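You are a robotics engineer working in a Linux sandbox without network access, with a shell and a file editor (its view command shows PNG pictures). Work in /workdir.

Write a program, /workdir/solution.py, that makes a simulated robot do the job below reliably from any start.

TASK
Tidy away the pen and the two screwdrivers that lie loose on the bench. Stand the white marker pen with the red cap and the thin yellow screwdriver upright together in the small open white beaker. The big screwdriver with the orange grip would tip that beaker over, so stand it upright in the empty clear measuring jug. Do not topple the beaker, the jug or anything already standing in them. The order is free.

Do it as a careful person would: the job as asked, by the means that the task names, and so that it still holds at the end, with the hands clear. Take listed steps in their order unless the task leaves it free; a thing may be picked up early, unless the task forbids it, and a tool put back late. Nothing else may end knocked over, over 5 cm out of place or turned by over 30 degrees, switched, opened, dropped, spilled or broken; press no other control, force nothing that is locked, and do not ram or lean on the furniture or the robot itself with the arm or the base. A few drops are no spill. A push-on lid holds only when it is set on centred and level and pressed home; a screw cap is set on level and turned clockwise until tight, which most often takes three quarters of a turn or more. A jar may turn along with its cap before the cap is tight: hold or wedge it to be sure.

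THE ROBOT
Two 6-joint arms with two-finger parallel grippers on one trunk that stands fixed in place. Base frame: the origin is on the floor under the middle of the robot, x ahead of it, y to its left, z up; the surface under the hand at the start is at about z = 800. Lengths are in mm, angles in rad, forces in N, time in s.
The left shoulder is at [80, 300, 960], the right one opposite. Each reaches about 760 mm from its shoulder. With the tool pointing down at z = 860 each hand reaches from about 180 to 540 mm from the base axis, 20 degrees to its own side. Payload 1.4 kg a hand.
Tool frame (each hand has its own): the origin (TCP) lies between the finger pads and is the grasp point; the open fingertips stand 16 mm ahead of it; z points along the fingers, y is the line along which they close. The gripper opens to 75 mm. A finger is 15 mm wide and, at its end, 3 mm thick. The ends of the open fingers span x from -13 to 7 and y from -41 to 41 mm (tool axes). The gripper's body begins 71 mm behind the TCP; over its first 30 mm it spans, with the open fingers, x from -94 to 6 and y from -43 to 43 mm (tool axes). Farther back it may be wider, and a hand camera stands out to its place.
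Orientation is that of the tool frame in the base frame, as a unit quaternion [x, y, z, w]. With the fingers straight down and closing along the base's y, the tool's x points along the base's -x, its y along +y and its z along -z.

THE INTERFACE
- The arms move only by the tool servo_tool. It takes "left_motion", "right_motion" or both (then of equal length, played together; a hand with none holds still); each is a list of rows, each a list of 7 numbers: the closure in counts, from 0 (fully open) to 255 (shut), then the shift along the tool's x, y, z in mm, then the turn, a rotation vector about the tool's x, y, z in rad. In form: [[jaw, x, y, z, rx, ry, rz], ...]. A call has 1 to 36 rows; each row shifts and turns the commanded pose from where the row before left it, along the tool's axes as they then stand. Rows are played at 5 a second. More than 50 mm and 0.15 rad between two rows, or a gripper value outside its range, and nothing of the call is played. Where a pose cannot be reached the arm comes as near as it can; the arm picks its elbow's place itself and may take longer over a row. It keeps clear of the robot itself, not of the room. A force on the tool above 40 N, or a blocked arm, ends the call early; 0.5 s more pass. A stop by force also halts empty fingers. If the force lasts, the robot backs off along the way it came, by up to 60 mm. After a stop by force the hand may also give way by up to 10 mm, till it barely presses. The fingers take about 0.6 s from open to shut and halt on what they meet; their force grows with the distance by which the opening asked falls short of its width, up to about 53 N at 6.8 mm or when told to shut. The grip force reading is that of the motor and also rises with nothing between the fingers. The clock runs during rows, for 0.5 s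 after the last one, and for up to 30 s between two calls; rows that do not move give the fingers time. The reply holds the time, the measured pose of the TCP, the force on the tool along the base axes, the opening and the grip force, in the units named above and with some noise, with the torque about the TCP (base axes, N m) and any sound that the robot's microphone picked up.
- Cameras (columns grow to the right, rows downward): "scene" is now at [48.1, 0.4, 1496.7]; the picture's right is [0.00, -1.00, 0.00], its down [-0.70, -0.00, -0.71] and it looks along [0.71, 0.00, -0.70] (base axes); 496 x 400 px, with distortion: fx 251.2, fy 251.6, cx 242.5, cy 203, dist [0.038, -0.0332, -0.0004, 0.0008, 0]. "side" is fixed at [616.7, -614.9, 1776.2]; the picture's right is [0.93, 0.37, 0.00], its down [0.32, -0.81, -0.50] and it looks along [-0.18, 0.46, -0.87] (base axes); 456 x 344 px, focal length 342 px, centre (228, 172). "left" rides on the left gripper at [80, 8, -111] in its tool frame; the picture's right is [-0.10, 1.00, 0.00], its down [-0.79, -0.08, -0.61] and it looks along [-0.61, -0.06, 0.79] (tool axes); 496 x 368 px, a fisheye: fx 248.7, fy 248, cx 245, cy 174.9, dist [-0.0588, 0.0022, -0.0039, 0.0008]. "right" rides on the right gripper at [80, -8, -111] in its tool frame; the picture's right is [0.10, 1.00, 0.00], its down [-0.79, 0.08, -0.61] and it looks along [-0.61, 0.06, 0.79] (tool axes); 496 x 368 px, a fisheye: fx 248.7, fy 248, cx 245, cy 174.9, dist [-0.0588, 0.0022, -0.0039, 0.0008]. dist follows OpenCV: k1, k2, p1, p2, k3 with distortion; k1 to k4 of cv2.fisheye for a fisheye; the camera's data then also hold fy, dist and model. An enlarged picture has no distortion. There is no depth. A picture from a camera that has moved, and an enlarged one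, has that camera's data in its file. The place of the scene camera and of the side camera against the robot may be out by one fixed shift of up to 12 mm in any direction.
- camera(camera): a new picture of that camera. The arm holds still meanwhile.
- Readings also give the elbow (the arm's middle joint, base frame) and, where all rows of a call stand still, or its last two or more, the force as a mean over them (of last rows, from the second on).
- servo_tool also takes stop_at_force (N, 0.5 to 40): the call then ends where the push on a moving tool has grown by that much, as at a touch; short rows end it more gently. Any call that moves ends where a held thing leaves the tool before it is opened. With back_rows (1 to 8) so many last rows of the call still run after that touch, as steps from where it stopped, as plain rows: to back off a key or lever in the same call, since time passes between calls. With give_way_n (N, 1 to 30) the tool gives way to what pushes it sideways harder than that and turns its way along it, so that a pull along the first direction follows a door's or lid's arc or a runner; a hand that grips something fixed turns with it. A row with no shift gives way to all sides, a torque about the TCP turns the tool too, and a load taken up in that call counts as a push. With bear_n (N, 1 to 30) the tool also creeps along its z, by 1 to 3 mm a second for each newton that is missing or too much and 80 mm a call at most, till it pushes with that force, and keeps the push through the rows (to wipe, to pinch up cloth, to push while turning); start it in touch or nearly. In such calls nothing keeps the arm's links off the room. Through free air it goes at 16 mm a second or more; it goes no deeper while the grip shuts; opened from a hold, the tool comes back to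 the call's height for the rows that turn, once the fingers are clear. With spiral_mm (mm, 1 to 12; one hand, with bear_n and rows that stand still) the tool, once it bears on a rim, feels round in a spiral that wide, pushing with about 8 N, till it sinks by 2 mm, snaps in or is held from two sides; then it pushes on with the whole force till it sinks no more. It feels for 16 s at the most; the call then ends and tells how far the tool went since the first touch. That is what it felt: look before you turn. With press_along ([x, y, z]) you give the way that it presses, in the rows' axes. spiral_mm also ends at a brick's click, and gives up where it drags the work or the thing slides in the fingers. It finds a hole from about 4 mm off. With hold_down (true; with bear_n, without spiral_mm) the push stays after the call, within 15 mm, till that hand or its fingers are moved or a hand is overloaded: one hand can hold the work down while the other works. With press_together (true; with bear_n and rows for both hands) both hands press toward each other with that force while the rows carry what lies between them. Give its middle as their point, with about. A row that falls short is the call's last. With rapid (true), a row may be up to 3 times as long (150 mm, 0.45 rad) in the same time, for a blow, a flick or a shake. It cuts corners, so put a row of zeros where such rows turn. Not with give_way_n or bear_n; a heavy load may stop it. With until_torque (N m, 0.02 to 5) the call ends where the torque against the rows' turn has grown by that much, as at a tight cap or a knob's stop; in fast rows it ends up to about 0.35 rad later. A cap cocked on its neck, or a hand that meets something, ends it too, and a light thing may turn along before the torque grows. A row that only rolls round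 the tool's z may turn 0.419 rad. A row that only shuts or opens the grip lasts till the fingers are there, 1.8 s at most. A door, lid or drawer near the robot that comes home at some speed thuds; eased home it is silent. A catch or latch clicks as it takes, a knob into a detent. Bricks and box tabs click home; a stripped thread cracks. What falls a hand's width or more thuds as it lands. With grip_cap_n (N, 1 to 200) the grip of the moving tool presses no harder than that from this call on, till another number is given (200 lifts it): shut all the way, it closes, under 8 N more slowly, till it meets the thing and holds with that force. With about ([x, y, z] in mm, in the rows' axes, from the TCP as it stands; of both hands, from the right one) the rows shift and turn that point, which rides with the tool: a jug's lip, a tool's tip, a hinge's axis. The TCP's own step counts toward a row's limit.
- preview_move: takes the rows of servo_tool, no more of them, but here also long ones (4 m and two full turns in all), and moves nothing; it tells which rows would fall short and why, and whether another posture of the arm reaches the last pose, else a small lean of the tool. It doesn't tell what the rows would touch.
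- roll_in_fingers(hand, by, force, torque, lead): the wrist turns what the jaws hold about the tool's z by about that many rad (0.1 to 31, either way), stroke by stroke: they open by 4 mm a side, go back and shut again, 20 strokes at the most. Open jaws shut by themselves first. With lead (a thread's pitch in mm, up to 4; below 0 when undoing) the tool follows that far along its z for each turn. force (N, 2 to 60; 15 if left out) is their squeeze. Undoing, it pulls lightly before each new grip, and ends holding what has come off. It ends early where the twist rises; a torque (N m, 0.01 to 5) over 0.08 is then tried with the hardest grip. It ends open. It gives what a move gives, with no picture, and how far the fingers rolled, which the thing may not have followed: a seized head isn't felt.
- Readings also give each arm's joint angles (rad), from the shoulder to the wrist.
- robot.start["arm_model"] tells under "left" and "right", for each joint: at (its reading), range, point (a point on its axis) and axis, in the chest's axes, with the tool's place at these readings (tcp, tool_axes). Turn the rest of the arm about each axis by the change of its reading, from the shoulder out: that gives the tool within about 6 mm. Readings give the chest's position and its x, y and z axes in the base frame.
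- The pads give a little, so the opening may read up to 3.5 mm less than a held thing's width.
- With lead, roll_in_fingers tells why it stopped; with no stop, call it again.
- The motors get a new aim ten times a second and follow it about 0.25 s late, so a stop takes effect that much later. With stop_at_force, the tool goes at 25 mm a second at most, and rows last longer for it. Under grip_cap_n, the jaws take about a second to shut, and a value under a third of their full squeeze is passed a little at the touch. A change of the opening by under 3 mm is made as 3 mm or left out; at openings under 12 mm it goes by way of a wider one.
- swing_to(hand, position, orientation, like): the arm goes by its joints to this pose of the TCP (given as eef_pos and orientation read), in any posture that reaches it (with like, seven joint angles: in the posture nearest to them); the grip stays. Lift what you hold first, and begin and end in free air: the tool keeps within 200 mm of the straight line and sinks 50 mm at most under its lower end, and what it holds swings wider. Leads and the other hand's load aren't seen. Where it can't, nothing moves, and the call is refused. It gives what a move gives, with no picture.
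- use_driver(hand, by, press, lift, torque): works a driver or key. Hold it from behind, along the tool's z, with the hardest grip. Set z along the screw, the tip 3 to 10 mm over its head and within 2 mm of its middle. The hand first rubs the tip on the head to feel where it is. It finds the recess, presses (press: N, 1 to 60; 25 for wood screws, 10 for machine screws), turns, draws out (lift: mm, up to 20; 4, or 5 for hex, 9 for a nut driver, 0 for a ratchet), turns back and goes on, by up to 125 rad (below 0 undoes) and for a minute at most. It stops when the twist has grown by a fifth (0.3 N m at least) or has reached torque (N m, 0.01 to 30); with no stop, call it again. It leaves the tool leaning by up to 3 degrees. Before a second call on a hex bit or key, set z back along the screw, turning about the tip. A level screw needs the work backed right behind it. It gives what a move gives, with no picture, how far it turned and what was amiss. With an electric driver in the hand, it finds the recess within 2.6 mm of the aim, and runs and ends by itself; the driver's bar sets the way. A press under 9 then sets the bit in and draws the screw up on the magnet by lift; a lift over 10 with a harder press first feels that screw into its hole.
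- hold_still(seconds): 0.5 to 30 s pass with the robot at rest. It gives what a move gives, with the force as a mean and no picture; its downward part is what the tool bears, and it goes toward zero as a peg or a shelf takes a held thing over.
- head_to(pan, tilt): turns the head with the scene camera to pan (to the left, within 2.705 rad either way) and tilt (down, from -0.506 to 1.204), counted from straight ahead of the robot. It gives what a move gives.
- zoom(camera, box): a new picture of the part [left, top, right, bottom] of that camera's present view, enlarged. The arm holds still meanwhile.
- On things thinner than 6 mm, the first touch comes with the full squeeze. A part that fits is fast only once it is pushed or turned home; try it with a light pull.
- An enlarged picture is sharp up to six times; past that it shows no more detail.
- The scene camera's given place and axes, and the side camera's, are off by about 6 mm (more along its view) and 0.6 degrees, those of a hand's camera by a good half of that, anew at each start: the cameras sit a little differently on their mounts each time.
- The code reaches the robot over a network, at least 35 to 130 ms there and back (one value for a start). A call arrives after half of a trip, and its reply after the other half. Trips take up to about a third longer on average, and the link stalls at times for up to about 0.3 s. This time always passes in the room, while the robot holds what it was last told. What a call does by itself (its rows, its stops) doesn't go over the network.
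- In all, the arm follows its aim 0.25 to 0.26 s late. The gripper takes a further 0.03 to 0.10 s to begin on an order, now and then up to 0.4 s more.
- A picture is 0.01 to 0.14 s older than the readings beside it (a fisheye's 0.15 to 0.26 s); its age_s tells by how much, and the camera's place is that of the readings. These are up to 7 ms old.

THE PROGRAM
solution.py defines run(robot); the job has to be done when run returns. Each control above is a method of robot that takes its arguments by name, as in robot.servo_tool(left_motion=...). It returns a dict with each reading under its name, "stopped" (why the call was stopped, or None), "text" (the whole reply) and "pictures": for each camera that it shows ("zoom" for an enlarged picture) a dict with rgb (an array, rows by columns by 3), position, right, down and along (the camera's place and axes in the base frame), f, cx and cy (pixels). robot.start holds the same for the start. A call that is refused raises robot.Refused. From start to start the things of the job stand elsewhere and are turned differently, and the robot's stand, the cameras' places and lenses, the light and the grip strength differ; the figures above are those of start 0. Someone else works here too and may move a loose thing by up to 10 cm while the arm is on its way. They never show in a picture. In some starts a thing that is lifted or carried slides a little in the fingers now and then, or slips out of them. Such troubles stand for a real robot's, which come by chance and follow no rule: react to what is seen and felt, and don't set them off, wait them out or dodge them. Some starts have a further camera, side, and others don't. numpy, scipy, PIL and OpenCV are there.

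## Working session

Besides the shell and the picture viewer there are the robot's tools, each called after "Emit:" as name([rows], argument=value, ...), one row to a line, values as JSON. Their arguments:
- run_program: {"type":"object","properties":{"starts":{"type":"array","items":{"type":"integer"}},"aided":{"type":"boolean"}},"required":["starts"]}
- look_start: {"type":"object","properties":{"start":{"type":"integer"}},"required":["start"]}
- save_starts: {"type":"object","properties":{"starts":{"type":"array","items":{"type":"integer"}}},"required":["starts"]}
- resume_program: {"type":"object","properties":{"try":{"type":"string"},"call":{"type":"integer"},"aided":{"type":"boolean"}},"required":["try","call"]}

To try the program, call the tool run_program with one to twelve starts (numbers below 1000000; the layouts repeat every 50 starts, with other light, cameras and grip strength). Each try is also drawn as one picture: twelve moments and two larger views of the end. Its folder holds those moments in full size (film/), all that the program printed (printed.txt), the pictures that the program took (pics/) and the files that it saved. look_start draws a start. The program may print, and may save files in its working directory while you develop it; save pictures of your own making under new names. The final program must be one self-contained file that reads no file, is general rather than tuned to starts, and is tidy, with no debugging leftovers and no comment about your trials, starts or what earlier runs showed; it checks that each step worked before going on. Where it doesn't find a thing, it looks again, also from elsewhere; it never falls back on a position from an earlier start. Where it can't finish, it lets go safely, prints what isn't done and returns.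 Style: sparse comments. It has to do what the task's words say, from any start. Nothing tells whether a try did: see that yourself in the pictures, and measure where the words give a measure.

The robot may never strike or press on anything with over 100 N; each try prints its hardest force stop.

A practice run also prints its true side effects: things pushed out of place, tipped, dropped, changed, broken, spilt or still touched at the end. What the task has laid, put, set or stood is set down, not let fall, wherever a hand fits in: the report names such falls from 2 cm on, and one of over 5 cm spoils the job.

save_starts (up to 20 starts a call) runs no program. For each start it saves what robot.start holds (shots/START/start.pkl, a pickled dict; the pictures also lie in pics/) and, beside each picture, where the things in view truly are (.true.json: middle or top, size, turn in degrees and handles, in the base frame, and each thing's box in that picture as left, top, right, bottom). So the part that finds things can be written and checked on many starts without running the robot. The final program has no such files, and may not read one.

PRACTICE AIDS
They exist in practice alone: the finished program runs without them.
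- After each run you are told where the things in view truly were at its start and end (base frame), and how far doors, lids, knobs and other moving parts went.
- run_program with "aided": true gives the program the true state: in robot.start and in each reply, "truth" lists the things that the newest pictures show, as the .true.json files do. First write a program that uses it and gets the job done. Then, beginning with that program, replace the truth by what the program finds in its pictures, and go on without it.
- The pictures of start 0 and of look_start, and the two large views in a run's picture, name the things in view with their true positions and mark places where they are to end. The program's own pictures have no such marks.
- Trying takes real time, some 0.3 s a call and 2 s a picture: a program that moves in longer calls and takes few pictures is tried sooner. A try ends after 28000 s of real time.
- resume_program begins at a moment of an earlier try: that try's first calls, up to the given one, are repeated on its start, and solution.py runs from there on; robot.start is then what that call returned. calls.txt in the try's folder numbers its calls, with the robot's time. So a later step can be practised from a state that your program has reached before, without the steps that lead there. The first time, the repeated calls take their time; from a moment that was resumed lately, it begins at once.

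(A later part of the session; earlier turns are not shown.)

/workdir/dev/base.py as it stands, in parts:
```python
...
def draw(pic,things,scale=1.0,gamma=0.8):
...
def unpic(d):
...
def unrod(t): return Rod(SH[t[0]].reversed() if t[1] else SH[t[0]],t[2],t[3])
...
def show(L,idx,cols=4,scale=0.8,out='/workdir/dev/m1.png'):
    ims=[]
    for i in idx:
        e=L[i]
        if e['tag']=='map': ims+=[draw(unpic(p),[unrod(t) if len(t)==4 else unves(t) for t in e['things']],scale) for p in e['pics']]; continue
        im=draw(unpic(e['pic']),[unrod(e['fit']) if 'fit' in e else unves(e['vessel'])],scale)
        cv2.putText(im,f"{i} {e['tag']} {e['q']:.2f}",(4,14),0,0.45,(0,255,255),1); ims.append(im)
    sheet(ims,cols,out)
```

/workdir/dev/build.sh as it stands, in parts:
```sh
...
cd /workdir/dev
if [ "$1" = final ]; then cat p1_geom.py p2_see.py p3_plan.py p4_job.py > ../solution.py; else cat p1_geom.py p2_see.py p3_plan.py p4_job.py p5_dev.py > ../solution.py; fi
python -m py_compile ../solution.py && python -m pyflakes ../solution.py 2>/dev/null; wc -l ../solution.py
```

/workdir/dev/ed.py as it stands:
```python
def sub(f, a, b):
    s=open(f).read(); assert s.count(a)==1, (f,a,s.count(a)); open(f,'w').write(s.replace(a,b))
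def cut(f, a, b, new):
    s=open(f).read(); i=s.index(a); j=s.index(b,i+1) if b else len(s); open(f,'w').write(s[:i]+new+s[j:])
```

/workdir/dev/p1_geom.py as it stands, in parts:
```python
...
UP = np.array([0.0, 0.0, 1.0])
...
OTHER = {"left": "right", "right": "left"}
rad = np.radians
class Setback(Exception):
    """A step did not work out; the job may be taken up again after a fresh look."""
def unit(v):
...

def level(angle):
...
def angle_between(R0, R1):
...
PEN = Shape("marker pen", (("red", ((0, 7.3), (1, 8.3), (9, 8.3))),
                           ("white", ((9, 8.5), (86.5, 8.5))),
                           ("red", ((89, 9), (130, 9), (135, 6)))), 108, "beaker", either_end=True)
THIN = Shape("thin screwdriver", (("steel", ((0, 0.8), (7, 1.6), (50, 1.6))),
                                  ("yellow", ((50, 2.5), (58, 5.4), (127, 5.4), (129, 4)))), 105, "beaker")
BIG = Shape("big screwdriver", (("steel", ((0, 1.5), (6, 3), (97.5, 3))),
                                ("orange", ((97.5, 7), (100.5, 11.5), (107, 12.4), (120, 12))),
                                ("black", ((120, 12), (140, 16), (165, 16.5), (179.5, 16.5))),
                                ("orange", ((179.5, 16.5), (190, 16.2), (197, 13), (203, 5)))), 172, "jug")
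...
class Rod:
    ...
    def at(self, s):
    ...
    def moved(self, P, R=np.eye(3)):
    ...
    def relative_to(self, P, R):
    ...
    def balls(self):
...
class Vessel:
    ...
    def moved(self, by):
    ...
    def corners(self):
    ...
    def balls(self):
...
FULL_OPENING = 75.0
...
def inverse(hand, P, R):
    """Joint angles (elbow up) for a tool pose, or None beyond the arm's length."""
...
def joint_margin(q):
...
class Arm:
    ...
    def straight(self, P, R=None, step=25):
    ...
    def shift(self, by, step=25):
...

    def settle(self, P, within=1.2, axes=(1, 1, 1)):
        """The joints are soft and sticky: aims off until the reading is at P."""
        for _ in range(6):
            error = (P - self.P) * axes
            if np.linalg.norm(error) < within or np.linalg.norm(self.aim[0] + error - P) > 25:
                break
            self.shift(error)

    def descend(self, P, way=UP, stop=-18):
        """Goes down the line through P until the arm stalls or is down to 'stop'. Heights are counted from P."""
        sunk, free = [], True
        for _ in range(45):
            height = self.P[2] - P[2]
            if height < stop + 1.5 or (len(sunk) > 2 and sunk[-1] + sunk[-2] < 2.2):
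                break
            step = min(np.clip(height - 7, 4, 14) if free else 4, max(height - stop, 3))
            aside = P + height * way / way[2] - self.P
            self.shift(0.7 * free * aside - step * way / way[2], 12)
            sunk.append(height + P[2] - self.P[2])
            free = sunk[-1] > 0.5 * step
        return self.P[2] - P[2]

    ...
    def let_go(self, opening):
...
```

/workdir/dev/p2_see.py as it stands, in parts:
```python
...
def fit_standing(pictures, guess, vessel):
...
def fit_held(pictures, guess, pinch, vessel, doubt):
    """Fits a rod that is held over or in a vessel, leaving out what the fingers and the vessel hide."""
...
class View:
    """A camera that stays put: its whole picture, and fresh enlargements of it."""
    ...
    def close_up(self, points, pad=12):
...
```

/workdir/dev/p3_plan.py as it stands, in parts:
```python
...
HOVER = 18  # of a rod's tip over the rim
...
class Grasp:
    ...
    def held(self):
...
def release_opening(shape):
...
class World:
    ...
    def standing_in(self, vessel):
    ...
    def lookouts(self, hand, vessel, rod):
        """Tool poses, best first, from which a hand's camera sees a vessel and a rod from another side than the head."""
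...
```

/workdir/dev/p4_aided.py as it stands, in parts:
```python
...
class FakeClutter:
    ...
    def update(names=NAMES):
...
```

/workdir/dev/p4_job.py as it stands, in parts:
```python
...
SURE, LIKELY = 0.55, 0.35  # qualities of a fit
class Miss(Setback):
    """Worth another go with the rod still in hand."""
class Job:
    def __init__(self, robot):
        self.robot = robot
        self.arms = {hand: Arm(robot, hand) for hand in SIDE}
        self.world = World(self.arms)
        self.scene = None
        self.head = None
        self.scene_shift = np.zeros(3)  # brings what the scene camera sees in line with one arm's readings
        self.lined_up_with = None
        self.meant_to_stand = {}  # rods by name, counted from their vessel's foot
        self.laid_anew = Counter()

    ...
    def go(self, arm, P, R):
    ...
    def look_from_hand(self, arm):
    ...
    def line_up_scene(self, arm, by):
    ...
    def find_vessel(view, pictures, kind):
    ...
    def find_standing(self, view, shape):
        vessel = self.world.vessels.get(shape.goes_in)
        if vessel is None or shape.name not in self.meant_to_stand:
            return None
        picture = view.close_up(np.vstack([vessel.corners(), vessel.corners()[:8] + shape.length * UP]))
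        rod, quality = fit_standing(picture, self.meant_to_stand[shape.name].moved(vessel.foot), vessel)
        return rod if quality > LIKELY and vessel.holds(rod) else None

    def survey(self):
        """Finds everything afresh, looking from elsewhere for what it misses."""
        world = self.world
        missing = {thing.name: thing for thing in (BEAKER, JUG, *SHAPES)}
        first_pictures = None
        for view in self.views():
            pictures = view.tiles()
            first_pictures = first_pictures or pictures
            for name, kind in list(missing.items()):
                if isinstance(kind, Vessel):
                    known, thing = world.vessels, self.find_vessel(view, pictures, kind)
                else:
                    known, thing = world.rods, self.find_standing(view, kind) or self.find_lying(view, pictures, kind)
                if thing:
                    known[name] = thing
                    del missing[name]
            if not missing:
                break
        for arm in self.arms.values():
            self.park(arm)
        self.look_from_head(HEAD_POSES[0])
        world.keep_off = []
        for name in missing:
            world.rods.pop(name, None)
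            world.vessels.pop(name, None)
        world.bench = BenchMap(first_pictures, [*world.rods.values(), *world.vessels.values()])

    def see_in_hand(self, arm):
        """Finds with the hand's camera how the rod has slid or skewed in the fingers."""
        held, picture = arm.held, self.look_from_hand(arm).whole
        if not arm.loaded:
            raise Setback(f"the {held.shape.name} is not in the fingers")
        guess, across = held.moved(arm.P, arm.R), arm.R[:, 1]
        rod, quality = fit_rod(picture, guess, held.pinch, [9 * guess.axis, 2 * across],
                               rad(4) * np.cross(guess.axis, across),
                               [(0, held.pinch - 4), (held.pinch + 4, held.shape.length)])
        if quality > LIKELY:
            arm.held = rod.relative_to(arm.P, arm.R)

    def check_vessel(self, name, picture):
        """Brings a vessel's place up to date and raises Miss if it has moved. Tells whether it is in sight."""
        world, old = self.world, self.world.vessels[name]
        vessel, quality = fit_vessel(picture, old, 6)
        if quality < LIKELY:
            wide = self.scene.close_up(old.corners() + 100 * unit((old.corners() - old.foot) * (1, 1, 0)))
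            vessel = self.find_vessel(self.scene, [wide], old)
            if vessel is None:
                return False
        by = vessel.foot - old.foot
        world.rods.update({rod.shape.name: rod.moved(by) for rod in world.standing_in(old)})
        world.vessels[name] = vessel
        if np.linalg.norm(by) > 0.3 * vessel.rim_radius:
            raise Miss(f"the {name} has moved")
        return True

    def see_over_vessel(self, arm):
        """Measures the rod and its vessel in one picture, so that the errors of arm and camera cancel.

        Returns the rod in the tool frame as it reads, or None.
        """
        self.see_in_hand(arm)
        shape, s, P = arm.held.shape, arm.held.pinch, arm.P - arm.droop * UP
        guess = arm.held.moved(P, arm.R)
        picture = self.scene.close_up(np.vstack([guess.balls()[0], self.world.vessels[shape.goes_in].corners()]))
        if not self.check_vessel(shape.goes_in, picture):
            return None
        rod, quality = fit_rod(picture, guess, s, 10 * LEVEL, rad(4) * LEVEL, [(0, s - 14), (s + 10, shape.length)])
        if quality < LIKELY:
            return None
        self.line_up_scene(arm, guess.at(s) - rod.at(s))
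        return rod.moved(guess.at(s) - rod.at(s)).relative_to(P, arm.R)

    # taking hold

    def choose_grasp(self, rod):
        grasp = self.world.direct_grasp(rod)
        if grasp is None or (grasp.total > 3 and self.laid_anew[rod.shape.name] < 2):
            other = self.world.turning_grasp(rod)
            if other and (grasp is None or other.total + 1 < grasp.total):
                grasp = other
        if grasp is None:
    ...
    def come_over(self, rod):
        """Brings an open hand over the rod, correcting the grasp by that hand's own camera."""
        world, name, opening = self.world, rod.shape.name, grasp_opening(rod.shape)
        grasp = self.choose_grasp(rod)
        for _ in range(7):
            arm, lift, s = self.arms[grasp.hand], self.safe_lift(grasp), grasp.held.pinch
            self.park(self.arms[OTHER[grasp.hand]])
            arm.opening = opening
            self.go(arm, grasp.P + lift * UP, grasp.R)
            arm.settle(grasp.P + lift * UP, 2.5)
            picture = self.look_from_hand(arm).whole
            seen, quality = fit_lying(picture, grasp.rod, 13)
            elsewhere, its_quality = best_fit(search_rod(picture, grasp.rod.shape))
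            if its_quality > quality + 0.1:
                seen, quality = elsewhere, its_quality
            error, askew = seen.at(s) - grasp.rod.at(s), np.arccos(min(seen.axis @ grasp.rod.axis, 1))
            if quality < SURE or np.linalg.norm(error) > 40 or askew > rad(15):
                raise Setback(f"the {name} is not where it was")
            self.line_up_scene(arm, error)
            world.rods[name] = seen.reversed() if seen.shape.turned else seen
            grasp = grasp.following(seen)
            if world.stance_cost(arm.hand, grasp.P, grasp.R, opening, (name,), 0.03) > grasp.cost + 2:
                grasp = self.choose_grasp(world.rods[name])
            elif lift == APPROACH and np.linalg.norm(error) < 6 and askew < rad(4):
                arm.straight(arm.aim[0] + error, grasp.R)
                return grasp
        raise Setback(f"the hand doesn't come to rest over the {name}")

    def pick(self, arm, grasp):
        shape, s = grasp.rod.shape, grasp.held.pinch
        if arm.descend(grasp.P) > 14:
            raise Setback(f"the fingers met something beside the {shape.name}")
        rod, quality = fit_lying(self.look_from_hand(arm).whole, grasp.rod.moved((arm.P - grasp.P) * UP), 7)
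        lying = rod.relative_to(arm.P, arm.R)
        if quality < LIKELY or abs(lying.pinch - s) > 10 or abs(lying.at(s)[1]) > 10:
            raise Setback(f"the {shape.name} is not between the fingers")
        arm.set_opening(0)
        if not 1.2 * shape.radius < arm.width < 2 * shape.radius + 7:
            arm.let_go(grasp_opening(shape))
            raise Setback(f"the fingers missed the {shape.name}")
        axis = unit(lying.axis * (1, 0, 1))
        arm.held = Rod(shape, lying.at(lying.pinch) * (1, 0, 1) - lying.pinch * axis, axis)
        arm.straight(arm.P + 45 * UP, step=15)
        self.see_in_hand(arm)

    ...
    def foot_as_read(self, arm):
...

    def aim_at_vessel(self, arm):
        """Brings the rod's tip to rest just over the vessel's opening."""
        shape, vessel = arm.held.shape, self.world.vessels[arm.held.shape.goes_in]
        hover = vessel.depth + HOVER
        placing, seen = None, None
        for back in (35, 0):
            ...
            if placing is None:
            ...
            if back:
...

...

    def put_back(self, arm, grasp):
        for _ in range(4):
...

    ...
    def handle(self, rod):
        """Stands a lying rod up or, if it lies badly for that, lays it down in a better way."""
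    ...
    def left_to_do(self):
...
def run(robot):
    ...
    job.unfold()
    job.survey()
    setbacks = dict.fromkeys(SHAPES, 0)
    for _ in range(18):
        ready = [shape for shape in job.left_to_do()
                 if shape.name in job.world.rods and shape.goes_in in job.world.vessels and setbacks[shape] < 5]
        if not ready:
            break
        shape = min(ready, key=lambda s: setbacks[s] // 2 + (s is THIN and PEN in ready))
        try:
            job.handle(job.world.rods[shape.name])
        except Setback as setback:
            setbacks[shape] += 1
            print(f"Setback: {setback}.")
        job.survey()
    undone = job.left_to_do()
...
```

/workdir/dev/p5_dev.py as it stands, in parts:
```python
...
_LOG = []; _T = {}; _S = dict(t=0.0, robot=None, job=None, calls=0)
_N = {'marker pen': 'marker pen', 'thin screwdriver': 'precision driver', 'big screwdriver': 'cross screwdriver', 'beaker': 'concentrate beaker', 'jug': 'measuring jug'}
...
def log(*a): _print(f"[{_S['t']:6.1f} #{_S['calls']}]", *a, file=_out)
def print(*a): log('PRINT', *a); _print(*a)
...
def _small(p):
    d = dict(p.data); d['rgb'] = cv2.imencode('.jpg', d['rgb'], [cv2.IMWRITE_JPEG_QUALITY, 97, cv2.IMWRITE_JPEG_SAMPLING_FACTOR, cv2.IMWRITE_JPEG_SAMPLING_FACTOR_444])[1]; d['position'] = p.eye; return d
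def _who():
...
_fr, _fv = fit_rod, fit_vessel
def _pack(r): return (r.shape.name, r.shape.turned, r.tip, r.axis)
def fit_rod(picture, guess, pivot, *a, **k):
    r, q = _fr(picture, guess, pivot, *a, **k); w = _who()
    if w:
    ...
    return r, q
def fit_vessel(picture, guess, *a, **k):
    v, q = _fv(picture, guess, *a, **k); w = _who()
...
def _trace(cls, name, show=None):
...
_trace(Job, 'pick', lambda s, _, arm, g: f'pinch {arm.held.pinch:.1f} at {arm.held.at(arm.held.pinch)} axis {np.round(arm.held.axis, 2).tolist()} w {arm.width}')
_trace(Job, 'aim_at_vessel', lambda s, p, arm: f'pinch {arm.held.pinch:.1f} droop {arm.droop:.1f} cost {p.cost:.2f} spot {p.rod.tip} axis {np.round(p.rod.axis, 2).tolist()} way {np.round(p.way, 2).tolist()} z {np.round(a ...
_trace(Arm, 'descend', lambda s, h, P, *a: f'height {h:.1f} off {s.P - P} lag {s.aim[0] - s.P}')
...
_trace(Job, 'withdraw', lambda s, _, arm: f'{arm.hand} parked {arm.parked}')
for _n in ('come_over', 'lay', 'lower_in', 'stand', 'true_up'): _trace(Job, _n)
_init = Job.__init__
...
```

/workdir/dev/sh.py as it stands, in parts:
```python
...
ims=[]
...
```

```bash
cd /workdir/dev; python - <<'EOF'
from ed import *
f='p4_job.py'
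sub(f,'''        self.lined_up_with = None
        self.meant''','''        self.lined_up_with = None
        self.setbacks = Counter()
        self.meant''')
sub(f,"fit_standing(picture, self.meant_to_stand","fit_standing([picture], self.meant_to_stand")
sub(f,'''        world = self.world
        missing = {''','''        world = self.world
        if self.lined_up_with:
            self.line_up_scene(None, -self.scene_shift)
        missing = {''')
sub(f,"rod, quality = fit_rod(picture, guess, held.pinch,","rod, quality = fit_rod([picture], guess, held.pinch,")
cut(f,"    def check_vessel(","    # taking hold",'''    def check_vessel(self, name, picture):
        """Brings a vessel's place up to date and raises Miss if it has moved. Tells whether it is in sight."""
        world, old = self.world, self.world.vessels[name]
        vessel, quality = fit_vessel(picture, old, 6)
        if quality < LIKELY:
            wide = self.scene.close_up(old.corners() + 100 * unit((old.corners() - old.foot) * (1, 1, 0)))
            vessel = self.find_vessel(self.scene, [wide], old)
            if vessel is None:
                return False
        by = vessel.foot - old.foot
        world.rods.update({rod.shape.name: rod.moved(by) for rod in world.standing_in(old)})
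        world.vessels[name] = vessel
        if np.linalg.norm(by) > 0.6 * vessel.rim_radius:
            raise Miss(f"the {name} has moved")
        return True

    def post_lookout(self, arm):
        """Brings the free hand to where its camera sees the held rod and its vessel."""
        helper, vessel = self.arms[OTHER[arm.hand]], self.world.vessels[arm.held.shape.goes_in]
        helper.opening = FULL_OPENING
        for pose in self.world.lookouts(helper.hand, vessel, arm.held.moved(arm.P, arm.R))[:12:3]:
            with suppress(Setback):
                self.go(helper, *pose)
                if aim_camera(self.look_from_hand(helper).close_up(vessel.corners(), 35), vessel)[1] > LIKELY:
                    return

    def pictures_of(self, name, rod, helper):
        """Pictures of a vessel and a rod from the head and from the free hand, as far as they show the vessel."""
        points = np.vstack([rod.balls()[0], self.world.vessels[name].corners()])
        ahead = self.scene.close_up(points)
        if not self.check_vessel(name, ahead):
            return []
        aside, quality = aim_camera(View(self.robot, helper.hand).close_up(points, 25), self.world.vessels[name])
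        return [ahead, aside] if quality > LIKELY else [ahead]

    def locate(self, arm, held, doubt):
        """Measures the held rod against its vessel, so that the errors of arms and cameras cancel.

        Returns the rod in the tool frame as it reads, or None, and the number of views that showed it.
        """
        world, name, s = self.world, held.shape.goes_in, held.pinch
        guess = held.moved(arm.P - arm.droop * UP, arm.R)
        pictures = self.pictures_of(name, guess, self.arms[OTHER[arm.hand]])
        if not pictures:
            return None, 0
        rod, quality = fit_held(pictures, guess, s, world.vessels[name], doubt)
        if quality < LIKELY:
            return None, 0
        for other in world.standing_in(world.vessels[name]) if doubt > 8 else ():
            refit, quality = fit_standing(pictures, other, world.vessels[name])
            world.rods[other.shape.name] = refit if quality > SURE else other
        error = guess.at(s) - rod.at(s)
        self.line_up_scene(arm, error)
        arm.droop += error[2]
        return rod.moved(error).relative_to(arm.P - (arm.droop - error[2]) * UP, arm.R), len(pictures)

''')
sub(f,'''            if quality < SURE or np.linalg.norm(error) > 40 or askew > rad(15):
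''','''            if quality < SURE or np.linalg.norm(error[:2]) > 30 + 10 * self.setbacks[name] or askew > rad(15):
''')
sub(f,'''        if arm.descend(grasp.P) > 14:''','''        if arm.descend(grasp.P) > 16:''')
cut(f,"    def aim_at_vessel(","    def put_back(",'''    def bring_over_vessel(self, arm):
        """Plans how to stand the held rod up, and brings its tip over the vessel by way of a look from close by."""
        shape = arm.held.shape
        hover = self.world.vessels[shape.goes_in].depth + HOVER + 10
        seen, arm.droop = None, 4.0
        for _ in range(4):
            placing = self.world.placing(arm.hand, seen or arm.held, arm.R if seen else None)
            if placing is None:
                raise Setback(f"no way to stand the {shape.name} up from this grasp")
            P, R = placing.pose(self.foot_as_read(arm), hover)
            if seen and angle_between(arm.R, R) < rad(20):
                self.go(arm, P, R)
                return placing
            stand_off = P - 45 * unit(R[:, 2] * (1, 1, 0))
            self.go(arm, stand_off if joint_margin(inverse(arm.hand, stand_off, R)) > 0.05 else P, R)
            if not seen:
                self.post_lookout(arm)
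            self.see_in_hand(arm)
            seen, _ = self.locate(arm, arm.held, 15)
        raise Miss(f"the {shape.name} is not seen well at the {shape.goes_in}")

    def steer(self, arm, placing, height):
        """Brings the rod onto its way into the vessel at this height. Returns the number of views that confirm it."""
        vessel = self.world.vessels[arm.held.shape.goes_in]
        inside = height < vessel.depth
        for _ in range(3 if inside else 6):
            seen, views = self.locate(arm, placing.held, 4 if inside else 8)
            if seen is None:
                break
            placing.held = seen
            P, R = placing.pose(self.foot_as_read(arm), height)
            tip_off = P + R @ seen.tip - arm.P - arm.R @ seen.tip
            if np.linalg.norm(tip_off) < 1.8 + 0.03 * vessel.rim_radius and np.linalg.norm(P - arm.P) < 6:
                return views
            if joint_margin(inverse(arm.hand, P, R)) < 0.03:
                break
            arm.straight(arm.aim[0] + P - arm.P, R @ arm.R.T @ arm.aim[1], 12)
            arm.settle(P, 1.5, 2 if inside else 6)
        return 0

    def lower_in(self, arm, placing):
        """Lowers the rod in stages, each checked by sight, till its tip stands on the vessel's floor."""
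        shape, vessel = arm.held.shape, self.world.vessels[arm.held.shape.goes_in]
        if not (views := self.steer(arm, placing, vessel.depth + HOVER)):
            raise Miss(f"the {shape.name} doesn't come to rest over the {vessel.name}")
        above = arm.P
        try:
            for height in (0.55 * vessel.depth, 7):
                if arm.descend(placing.pose(self.foot_as_read(arm), 0)[0], placing.way, height) > height + 4:
                    if views > 1 or height > 7:
                        raise Miss(f"the {shape.name} met something on its way into the {vessel.name}")
                self.steer(arm, placing, height)
            if arm.descend(placing.pose(self.foot_as_read(arm), 0)[0], placing.way, 0 if views > 1 else -16) > 6:
                raise Miss(f"the {shape.name} doesn't reach the floor of the {vessel.name}")
            self.locate(arm, placing.held, 4)
        except Setback:
            if arm.loaded:
                arm.straight(above + 15 * placing.way, step=12)
            raise

    def stand(self, arm):
        world, shape = self.world, arm.held.shape
        for goes_left in (2, 1, 0):
            try:
                placing = self.bring_over_vessel(arm)
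                self.meant_to_stand[shape.name] = placing.rod
                self.lower_in(arm, placing)
                break
            except Miss:
                if not goes_left:
                    raise
        vessel = world.vessels[shape.goes_in]
        world.rods[shape.name] = placing.rod.moved(vessel.foot)
        world.keep_off = [replace(vessel, height=shape.length + 3, rim_radius=vessel.rim_radius + 26, handle=None)]
        arm.let_go(release_opening(shape))

''')
cut(f,"    setbacks = dict.fromkeys","        job.survey()\n    undone",'''    for _ in range(18):
        ready = [shape for shape in job.left_to_do()
                 if shape.name in job.world.rods and shape.goes_in in job.world.vessels and job.setbacks[shape.name] < 5]
        if not ready:
            break
        shape = min(ready, key=lambda s: job.setbacks[s.name] // 2 + 9 * (s is THIN and PEN in ready))
        try:
            job.handle(job.world.rods[shape.name])
        except Setback as setback:
            job.setbacks[shape.name] += 1
            print(f"Setback: {setback}.")
''')
f='p1_geom.py'
cut(f,"    def settle(","    def descend(",'''    def settle(self, P, within, goes=6):
        """The joints are soft and sticky: aims off until the reading is at P."""
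        for _ in range(goes):
            error = P - self.P
            if np.linalg.norm(error) < within or np.linalg.norm(self.aim[0] + error - P) > 25:
                break
            self.shift(error)

''')
f='p5_dev.py'
cut(f,"def fit_rod(","def fit_vessel(",'''def fit_rod(pictures, guess, pivot, *a, **k):
    r, q = _fr(pictures, guess, pivot, *a, **k); w = _who()
    if w:
        t = _T.get(_N[r.shape.name]); c = r.at(r.shape.length / 2 - 6 * (r.shape.name == BIG.name) * (-1 if r.shape.turned else 1)); e = ''
        if t: e = f"err {c - t['centre']}"
        if t and w == 'locate':
            v = _S['job'].world.vessels[r.shape.goes_in]; tv = _T[_N[v.name]]
            e = f"relerr {c - t['centre'] - (v.foot - tv['centre'] + (14 * level(rad(tv['yaw'])) if v.name == 'jug' else 0)) * (1, 1, 0)} tip {r.tip - v.foot} ax {np.round(r.axis[:2], 2).tolist()} views {len(pictures)}"
        log('   ', w, r.shape.name, f'q {q:.2f}', 'd', r.at(pivot) - guess.at(pivot), f'ang {np.degrees(np.arccos(min(1, r.axis @ guess.axis))):.1f}', e, f'#{len(_LOG)}')
        _LOG.append(dict(tag=w, pic=_small(pictures[0]), more=[_small(p) for p in pictures[1:]], guess=_pack(guess), fit=_pack(r), q=q, pivot=pivot, truth=dict(_T), t=_S['t'], arms={h: (a.P, a.R, a.width) for h, a in _S['job'].arms.items()},
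                         vessels={n: (n, v.foot, v.handle) for n, v in _S['job'].world.vessels.items()}))
    return r, q
_ac = aim_camera
def aim_camera(picture, vessel):
    p, q = _ac(picture, vessel)
    log('    aim_camera', vessel.name, f'q {q:.2f}', 'turn', np.degrees(Rotation.from_matrix(picture.axes.T @ p.axes).as_rotvec()), f'range {np.linalg.norm(p.eye - picture.eye):.1f}', f'#{len(_LOG)}')
    _LOG.append(dict(tag='aim_camera', pic=_small(p), raw=(picture.eye, picture.axes), vessel=(vessel.name, vessel.foot, vessel.handle), q=q, truth=dict(_T), t=_S['t']))
    return p, q
''')
sub(f,"d['position'] = p.eye; return d","d['position'] = p.eye; d['right'], d['down'], d['along'] = p.axes; return d")
sub(f,"_trace(Job, 'aim_at_vessel'","_trace(Job, 'steer', lambda s, n, arm, p, h: f'{h:.0f} views {n} droop {arm.droop:.1f}')\n_trace(Job, 'bring_over_vessel'")
sub(f,", 'true_up')",")")
sub('base.py','''        cv2.putText(im,f"{i} {e['tag']} {e['q']:.2f}",(4,14),0,0.45,(0,255,255),1); ims.append(im)''','''        cv2.putText(im,f"{i} {e['tag']} {e['q']:.2f}",(4,14),0,0.45,(0,255,255),1); ims.append(im)
        ims+=[draw(unpic(p),[unrod(e['fit'])],scale) for p in e.get('more',[])]''')
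EOF
cat sh.py; sed -i 's/aim_at|/bring_over|steer|/' rep.sh; ./build.sh
```

```text
exec(open('/workdir/dev/base.py').read())
# usage: sh.py cols scale run:i,j,k ...
ims=[]
for a in sys.argv[3:]:
    run,idx=a.split(':'); L=load(run)
    for i in map(int,idx.split(',')):
        e=L[i]; sc=float(sys.argv[2])
        if e['tag']=='map': ims+=[draw(unpic(p),[unrod(t) if len(t)==4 else unves(t) for t in e['things']],sc) for p in e['pics']]; continue
        im=draw(unpic(e['pic']),[unrod(e['fit']) if 'fit' in e else unves(e['vessel'])],sc)
        cv2.putText(im,f"{run} {i} {e['tag']} {e['q']:.2f}",(4,14),0,0.45,(0,255,255),1); ims.append(im)
sheet(ims,int(sys.argv[1]))
1600 ../solution.py
```

Emit:
run_program(starts=[11,14,16,9], aided=true)

```text
start 11: the program ran to its end; ended at 382 s after 365 calls; force stops 0; side effects: none; picture: runs/018_start11/film.png
truly, at the start (base frame, mm): marker pen middle [606.0, 285.0, 809.0], turned -105.0 degrees; concentrate beaker middle [627.0, 42.0, 834.0], turned -74.0 degrees; precision driver middle [483.0, 375.0, 805.0], turned -53.0 degrees; cross screwdriver middle [525.0, -414.0, 815.0], turned 11.0 degrees; measuring jug middle [539.0, -196.0, 872.0], turned 0.0 degrees; servo motor middle [695.0, 385.0, 813.0], turned -55.0 degrees; vice screw middle [720.0, 451.0, 822.0], turned to 0.0 degrees (shut 0.0, open 1800.0); meter probe middle [672.0, -338.0, 805.0], turned -90.0 degrees; vice jaw middle [720.0, 493.0, 826.0], slid to 0.0 (shut 0.0, open 30.0); probe lead middle [672.0, -195.0, 815.0]; relay middle [765.0, 385.0, 809.0], turned -80.0 degrees; meter probe middle [702.0, -338.0, 805.0], turned -90.0 degrees; board vice middle [720.0, 520.0, 820.0], turned -90.0 degrees; left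 robot wheel middle [803.0, 256.0, 822.0], turned to -0.0 degrees (shut 0.0, open 360.0); multimeter dial middle [727.0, -200.0, 839.0], turned to 0.0 degrees (shut 0.0, open 120.0); probe lead middle [743.0, -299.0, 809.0]
truly, at the end (base frame, mm): marker pen middle [631.0, 34.0, 872.0], turned -77.0 degrees; concentrate beaker middle [626.0, 43.0, 834.0], turned -74.0 degrees; precision driver middle [636.0, 50.0, 863.0], turned -152.0 degrees; cross screwdriver middle [543.0, -207.0, 903.0], turned 154.0 degrees; measuring jug middle [539.0, -196.0, 872.0], turned 0.0 degrees
truly, parts that move: vice screw turns from 0 (shut) to 1800 (open) degrees: 0 at the start, 0 to 0 on the way, 0 at the end; vice jaw slides from 0 (shut) to 30 (open) mm: 0 at the start, 0 to 0 on the way, 0 at the end; left robot wheel turns from 0 (shut) to 360 (open) degrees: -0 at the start, -0 to -0 on the way, -0 at the end; multimeter dial turns from 0 (shut) to 120 (open) degrees: 0 at the start, 0 to 0 on the way, 0 at the end; robot power switch slides from 0 (shut) to 8 (open) mm: -0 at the start, -0 to -0 on the way, -0 at the end; test motor disc turns from 0 (shut) to 360 (open) degrees: -0 at the start, -0 to -0 on the way, -0 at the end
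Done: the pen and the thin screwdriver stand in the beaker, the big screwdriver in the jug.

start 14: the program ran to its end; ended at 422 s after 382 calls; force stops 0; side effects: none; picture: runs/018_start14/film.png
truly, at the start (base frame, mm): marker pen middle [461.0, 254.0, 809.0], turned -57.0 degrees; concentrate beaker middle [569.0, 20.0, 834.0], turned 152.0 degrees; precision driver middle [384.0, 91.0, 805.0], turned 122.0 degrees; cross screwdriver middle [394.0, -344.0, 815.0], turned 110.0 degrees; measuring jug middle [468.0, -136.0, 872.0], turned -170.0 degrees; probe lead middle [622.0, -245.0, 815.0]; meter probe middle [622.0, -388.0, 805.0], turned -90.0 degrees; servo motor middle [645.0, 335.0, 813.0], turned -55.0 degrees; meter probe middle [652.0, -388.0, 805.0], turned -90.0 degrees; multimeter dial middle [677.0, -250.0, 839.0], turned to 0.0 degrees (shut 0.0, open 120.0); vice screw middle [670.0, 401.0, 822.0], turned to 0.0 degrees (shut 0.0, open 1800.0); multimeter middle [689.0, -250.0, 820.0], turned -90.0 degrees; probe lead middle [693.0, -349.0, 809.0]; vice jaw middle [670.0, 443.0, 826.0], slid to 0.0 (shut 0.0, open 30.0); relay middle [715.0, 335.0, 809.0], turned -80.0 degrees; board vice middle [670.0, 470.0, 820.0], turned -90.0 degrees
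truly, at the end (base frame, mm): marker pen middle [555.0, 16.0, 870.0], turned 163.0 degrees; concentrate beaker middle [568.0, 15.0, 834.0], turned 151.0 degrees; precision driver middle [580.0, 13.0, 863.0], turned 144.0 degrees; cross screwdriver middle [489.0, -130.0, 892.0], turned -174.0 degrees; measuring jug middle [468.0, -136.0, 872.0], turned -170.0 degrees; screen cloth middle [477.0, 803.0, 801.0], its own corners [[361.0, 912.0, 801.0], [367.0, 694.0, 802.0], [587.0, 699.0, 801.0], [581.0, 917.0, 801.0]], 100% lying open
truly, parts that move: multimeter dial turns from 0 (shut) to 120 (open) degrees: 0 at the start, 0 to 0 on the way, 0 at the end; vice screw turns from 0 (shut) to 1800 (open) degrees: 0 at the start, 0 to 0 on the way, 0 at the end; vice jaw slides from 0 (shut) to 30 (open) mm: 0 at the start, 0 to 0 on the way, 0 at the end; test motor disc turns from 0 (shut) to 360 (open) degrees: -0 at the start, -0 to -0 on the way, -0 at the end; left robot wheel turns from 0 (shut) to 360 (open) degrees: -0 at the start, -0 to -0 on the way, -0 at the end; robot power switch slides from 0 (shut) to 8 (open) mm: -0 at the start, -0 to -0 on the way, -0 at the end
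Setback: the marker pen is not where it was.
Done: the pen and the thin screwdriver stand in the beaker, the big screwdriver in the jug.

start 16: the program ran to its end; ended at 684 s after 685 calls; force stops 0; side effects: none; picture: runs/018_start16/film.png
truly, at the start (base frame, mm): marker pen middle [425.0, 347.0, 809.0], turned -114.0 degrees; concentrate beaker middle [537.0, 111.0, 834.0], turned -74.0 degrees; precision driver middle [422.0, 177.0, 805.0], turned 25.0 degrees; cross screwdriver middle [525.0, -416.0, 815.0], turned 88.0 degrees; measuring jug middle [479.0, -102.0, 872.0], turned 54.0 degrees; meter probe middle [622.0, -338.0, 805.0], turned -90.0 degrees; probe lead middle [622.0, -195.0, 815.0]; meter probe middle [652.0, -338.0, 805.0], turned -90.0 degrees; servo motor middle [645.0, 385.0, 813.0], turned -55.0 degrees; multimeter dial middle [677.0, -200.0, 839.0], turned to 0.0 degrees (shut 0.0, open 120.0); probe lead middle [693.0, -299.0, 809.0]; multimeter middle [689.0, -200.0, 820.0], turned -90.0 degrees; vice screw middle [670.0, 451.0, 822.0], turned to 0.0 degrees (shut 0.0, open 1800.0); lithium cell middle [680.0, -430.0, 812.0], turned -90.0 degrees; lithium cell middle [680.0, -464.0, 812.0], turned -90.0 degrees; relay middle [715.0, 385.0, 809.0], turned -80.0 degrees
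truly, at the end (base frame, mm): marker pen middle [551.0, 104.0, 872.0], turned -34.0 degrees; concentrate beaker middle [540.0, 110.0, 834.0], turned -74.0 degrees; precision driver middle [543.0, 122.0, 863.0], turned -115.0 degrees; cross screwdriver middle [489.0, -102.0, 903.0], turned -150.0 degrees; measuring jug middle [479.0, -102.0, 872.0], turned 54.0 degrees; screen cloth middle [477.0, 853.0, 801.0], its own corners [[361.0, 962.0, 801.0], [367.0, 744.0, 802.0], [587.0, 749.0, 801.0], [581.0, 967.0, 801.0]], 100% lying open
truly, parts that move: multimeter dial turns from 0 (shut) to 120 (open) degrees: 0 at the start, 0 to 0 on the way, 0 at the end; vice screw turns from 0 (shut) to 1800 (open) degrees: 0 at the start, 0 to 0 on the way, 0 at the end; test motor disc turns from 0 (shut) to 360 (open) degrees: -0 at the start, -0 to -0 on the way, -0 at the end; vice jaw slides from 0 (shut) to 30 (open) mm: 0 at the start, 0 to 0 on the way, 0 at the end; left robot wheel turns from 0 (shut) to 360 (open) degrees: -0 at the start, -0 to -0 on the way, -0 at the end; charge button slides from 0 (shut) to 3 (open) mm: -0 at the start, -0 to -0 on the way, -0 at the end
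Setback: the thin screwdriver is not where it was.
Setback: the big screwdriver is not seen well at the jug.
Setback: the big screwdriver is not seen well at the jug.
Done: the pen and the thin screwdriver stand in the beaker, the big screwdriver in the jug.

start 9: the program ran to its end; ended at 498 s after 425 calls; force stops 0; side effects: none; picture: runs/018_start9/film.png
truly, at the start (base frame, mm): marker pen middle [538.0, 341.0, 809.0], turned 130.0 degrees; concentrate beaker middle [579.0, 74.0, 834.0], turned 50.0 degrees; precision driver middle [427.0, 225.0, 805.0], turned 145.0 degrees; cross screwdriver middle [499.0, -396.0, 815.0], turned 129.0 degrees; measuring jug middle [442.0, -16.0, 872.0], turned -102.0 degrees; meter probe middle [622.0, -288.0, 805.0], turned -90.0 degrees; meter probe middle [652.0, -288.0, 805.0], turned -90.0 degrees; probe lead middle [622.0, -145.0, 815.0]; lithium cell middle [680.0, -380.0, 812.0], turned -90.0 degrees; probe lead middle [693.0, -249.0, 809.0]; lithium cell middle [680.0, -414.0, 812.0], turned -90.0 degrees; cell tray middle [680.0, -415.0, 805.0], turned -90.0 degrees; multimeter dial middle [677.0, -150.0, 839.0], turned to 0.0 degrees (shut 0.0, open 120.0); lithium cell middle [680.0, -448.0, 812.0], turned -90.0 degrees; multimeter middle [689.0, -150.0, 820.0], turned -90.0 degrees; board brush middle [670.0, -515.0, 817.0], turned -10.0 degrees
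truly, at the end (base frame, mm): marker pen middle [583.0, 64.0, 872.0], turned -102.0 degrees; concentrate beaker middle [581.0, 72.0, 834.0], turned 49.0 degrees; precision driver middle [573.0, 80.0, 863.0], turned -22.0 degrees; cross screwdriver middle [467.0, -3.0, 903.0], turned -176.0 degrees; measuring jug middle [442.0, -16.0, 872.0], turned -102.0 degrees
truly, parts that move: multimeter dial turns from 0 (shut) to 120 (open) degrees: 0 at the start, 0 to 0 on the way, 0 at the end; vice screw turns from 0 (shut) to 1800 (open) degrees: 0 at the start, 0 to 0 on the way, 0 at the end; vice jaw slides from 0 (shut) to 30 (open) mm: 0 at the start, 0 to 0 on the way, 0 at the end; left robot wheel turns from 0 (shut) to 360 (open) degrees: -0 at the start, -0 to -0 on the way, -0 at the end; robot power switch slides from 0 (shut) to 8 (open) mm: -0 at the start, -0 to -0 on the way, -0 at the end; test motor disc turns from 0 (shut) to 360 (open) degrees: -0 at the start, -0 to -0 on the way, -0 at the end; charge button slides from 0 (shut) to 3 (open) mm: -0 at the start, -0 to -0 on the way, -0 at the end
Setback: the marker pen is not between the fingers.
Done: the pen and the thin screwdriver stand in the beaker, the big screwdriver in the jug.
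```

```bash
cd /workdir/dev; ls; wc -l p*.py; cat build.sh; cat ob.sh; cat rep.sh; ls /workdir /workdir/runs | tail -80
```

```text
bak1
base.py
build.sh
col.py
dr.py
ed.py
exp2.py
exp_head.py
feas.py
floor_cases.pkl
inh.py
jug.py
lib.py
ls.py
m1.png
m2.png
mont.py
ob.sh
p1_geom.py
p2_see.py
p3_plan.py
p4_aided.py
p4_job.py
p5_dev.py
plan_test.py
rep.sh
sh.py
strip.py
t1.py
t10.py
t11.py
t12.py
t13.py
t14.py
t15.py
t16.py
t17.py
t18.py
t2.py
t3.py
t4.py
t5.py
t6.py
t7.py
t8.py
t9.py
tab.py
tmp
v2.py
  398 p1_geom.py
  357 p2_see.py
  330 p3_plan.py
  126 p4_aided.py
  430 p4_job.py
   85 p5_dev.py
   27 plan_test.py
 1753 total
#!/bin/bash
cd /workdir/dev
if [ "$1" = final ]; then cat p1_geom.py p2_see.py p3_plan.py p4_job.py > ../solution.py; else cat p1_geom.py p2_see.py p3_plan.py p4_job.py p5_dev.py > ../solution.py; fi
python -m py_compile ../solution.py && python -m pyflakes ../solution.py 2>/dev/null; wc -l ../solution.py
#!/bin/bash
# ob.sh 017_start9 [from] [to]: log without survey fits
grep -vE "find_vessel|find_lying|fit_standing|withdraw|PRINT" /workdir/runs/$1/out.txt | sed -e 's/  */ /g' -e 's/screwdriver//g' -e 's/dtip \[[^]]*\]//' | sed -n "${2:-1},${3:-400}p" | cut -c1-${4:-190}
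#!/bin/bash
# brief report of dev logs: rep.sh 009
for d in /workdir/runs/$1*; do echo "== $d"; grep -E "SETBACK|CRASH|Error|STOP|choose_grasp|bring_over|steer|descend|PRINT|^  File" $d/out.txt | cut -c1-${2:-170}; done
/workdir:
__pycache__
dev
pics
runs
shots
solution.py
start0

/workdir/runs:
003_start0
004_start0
005_start13
006_start0
006_start1
006_start13
007_start13
008_start13
008_start2
009_start13
009_start2
009_start21
009_start5
010_start13
010_start2
010_start21
010_start5
011_start5
012_start0
012_start2
012_start21
012_start3
012_start5
013_start5
014_start5
015_start5
016_start1
016_start4
016_start5
016_start6
016_start7
016_start8
017_start10
017_start11
017_start12
017_start14
017_start15
017_start16
017_start7
017_start9
018_start11
018_start14
018_start16
018_start9
```

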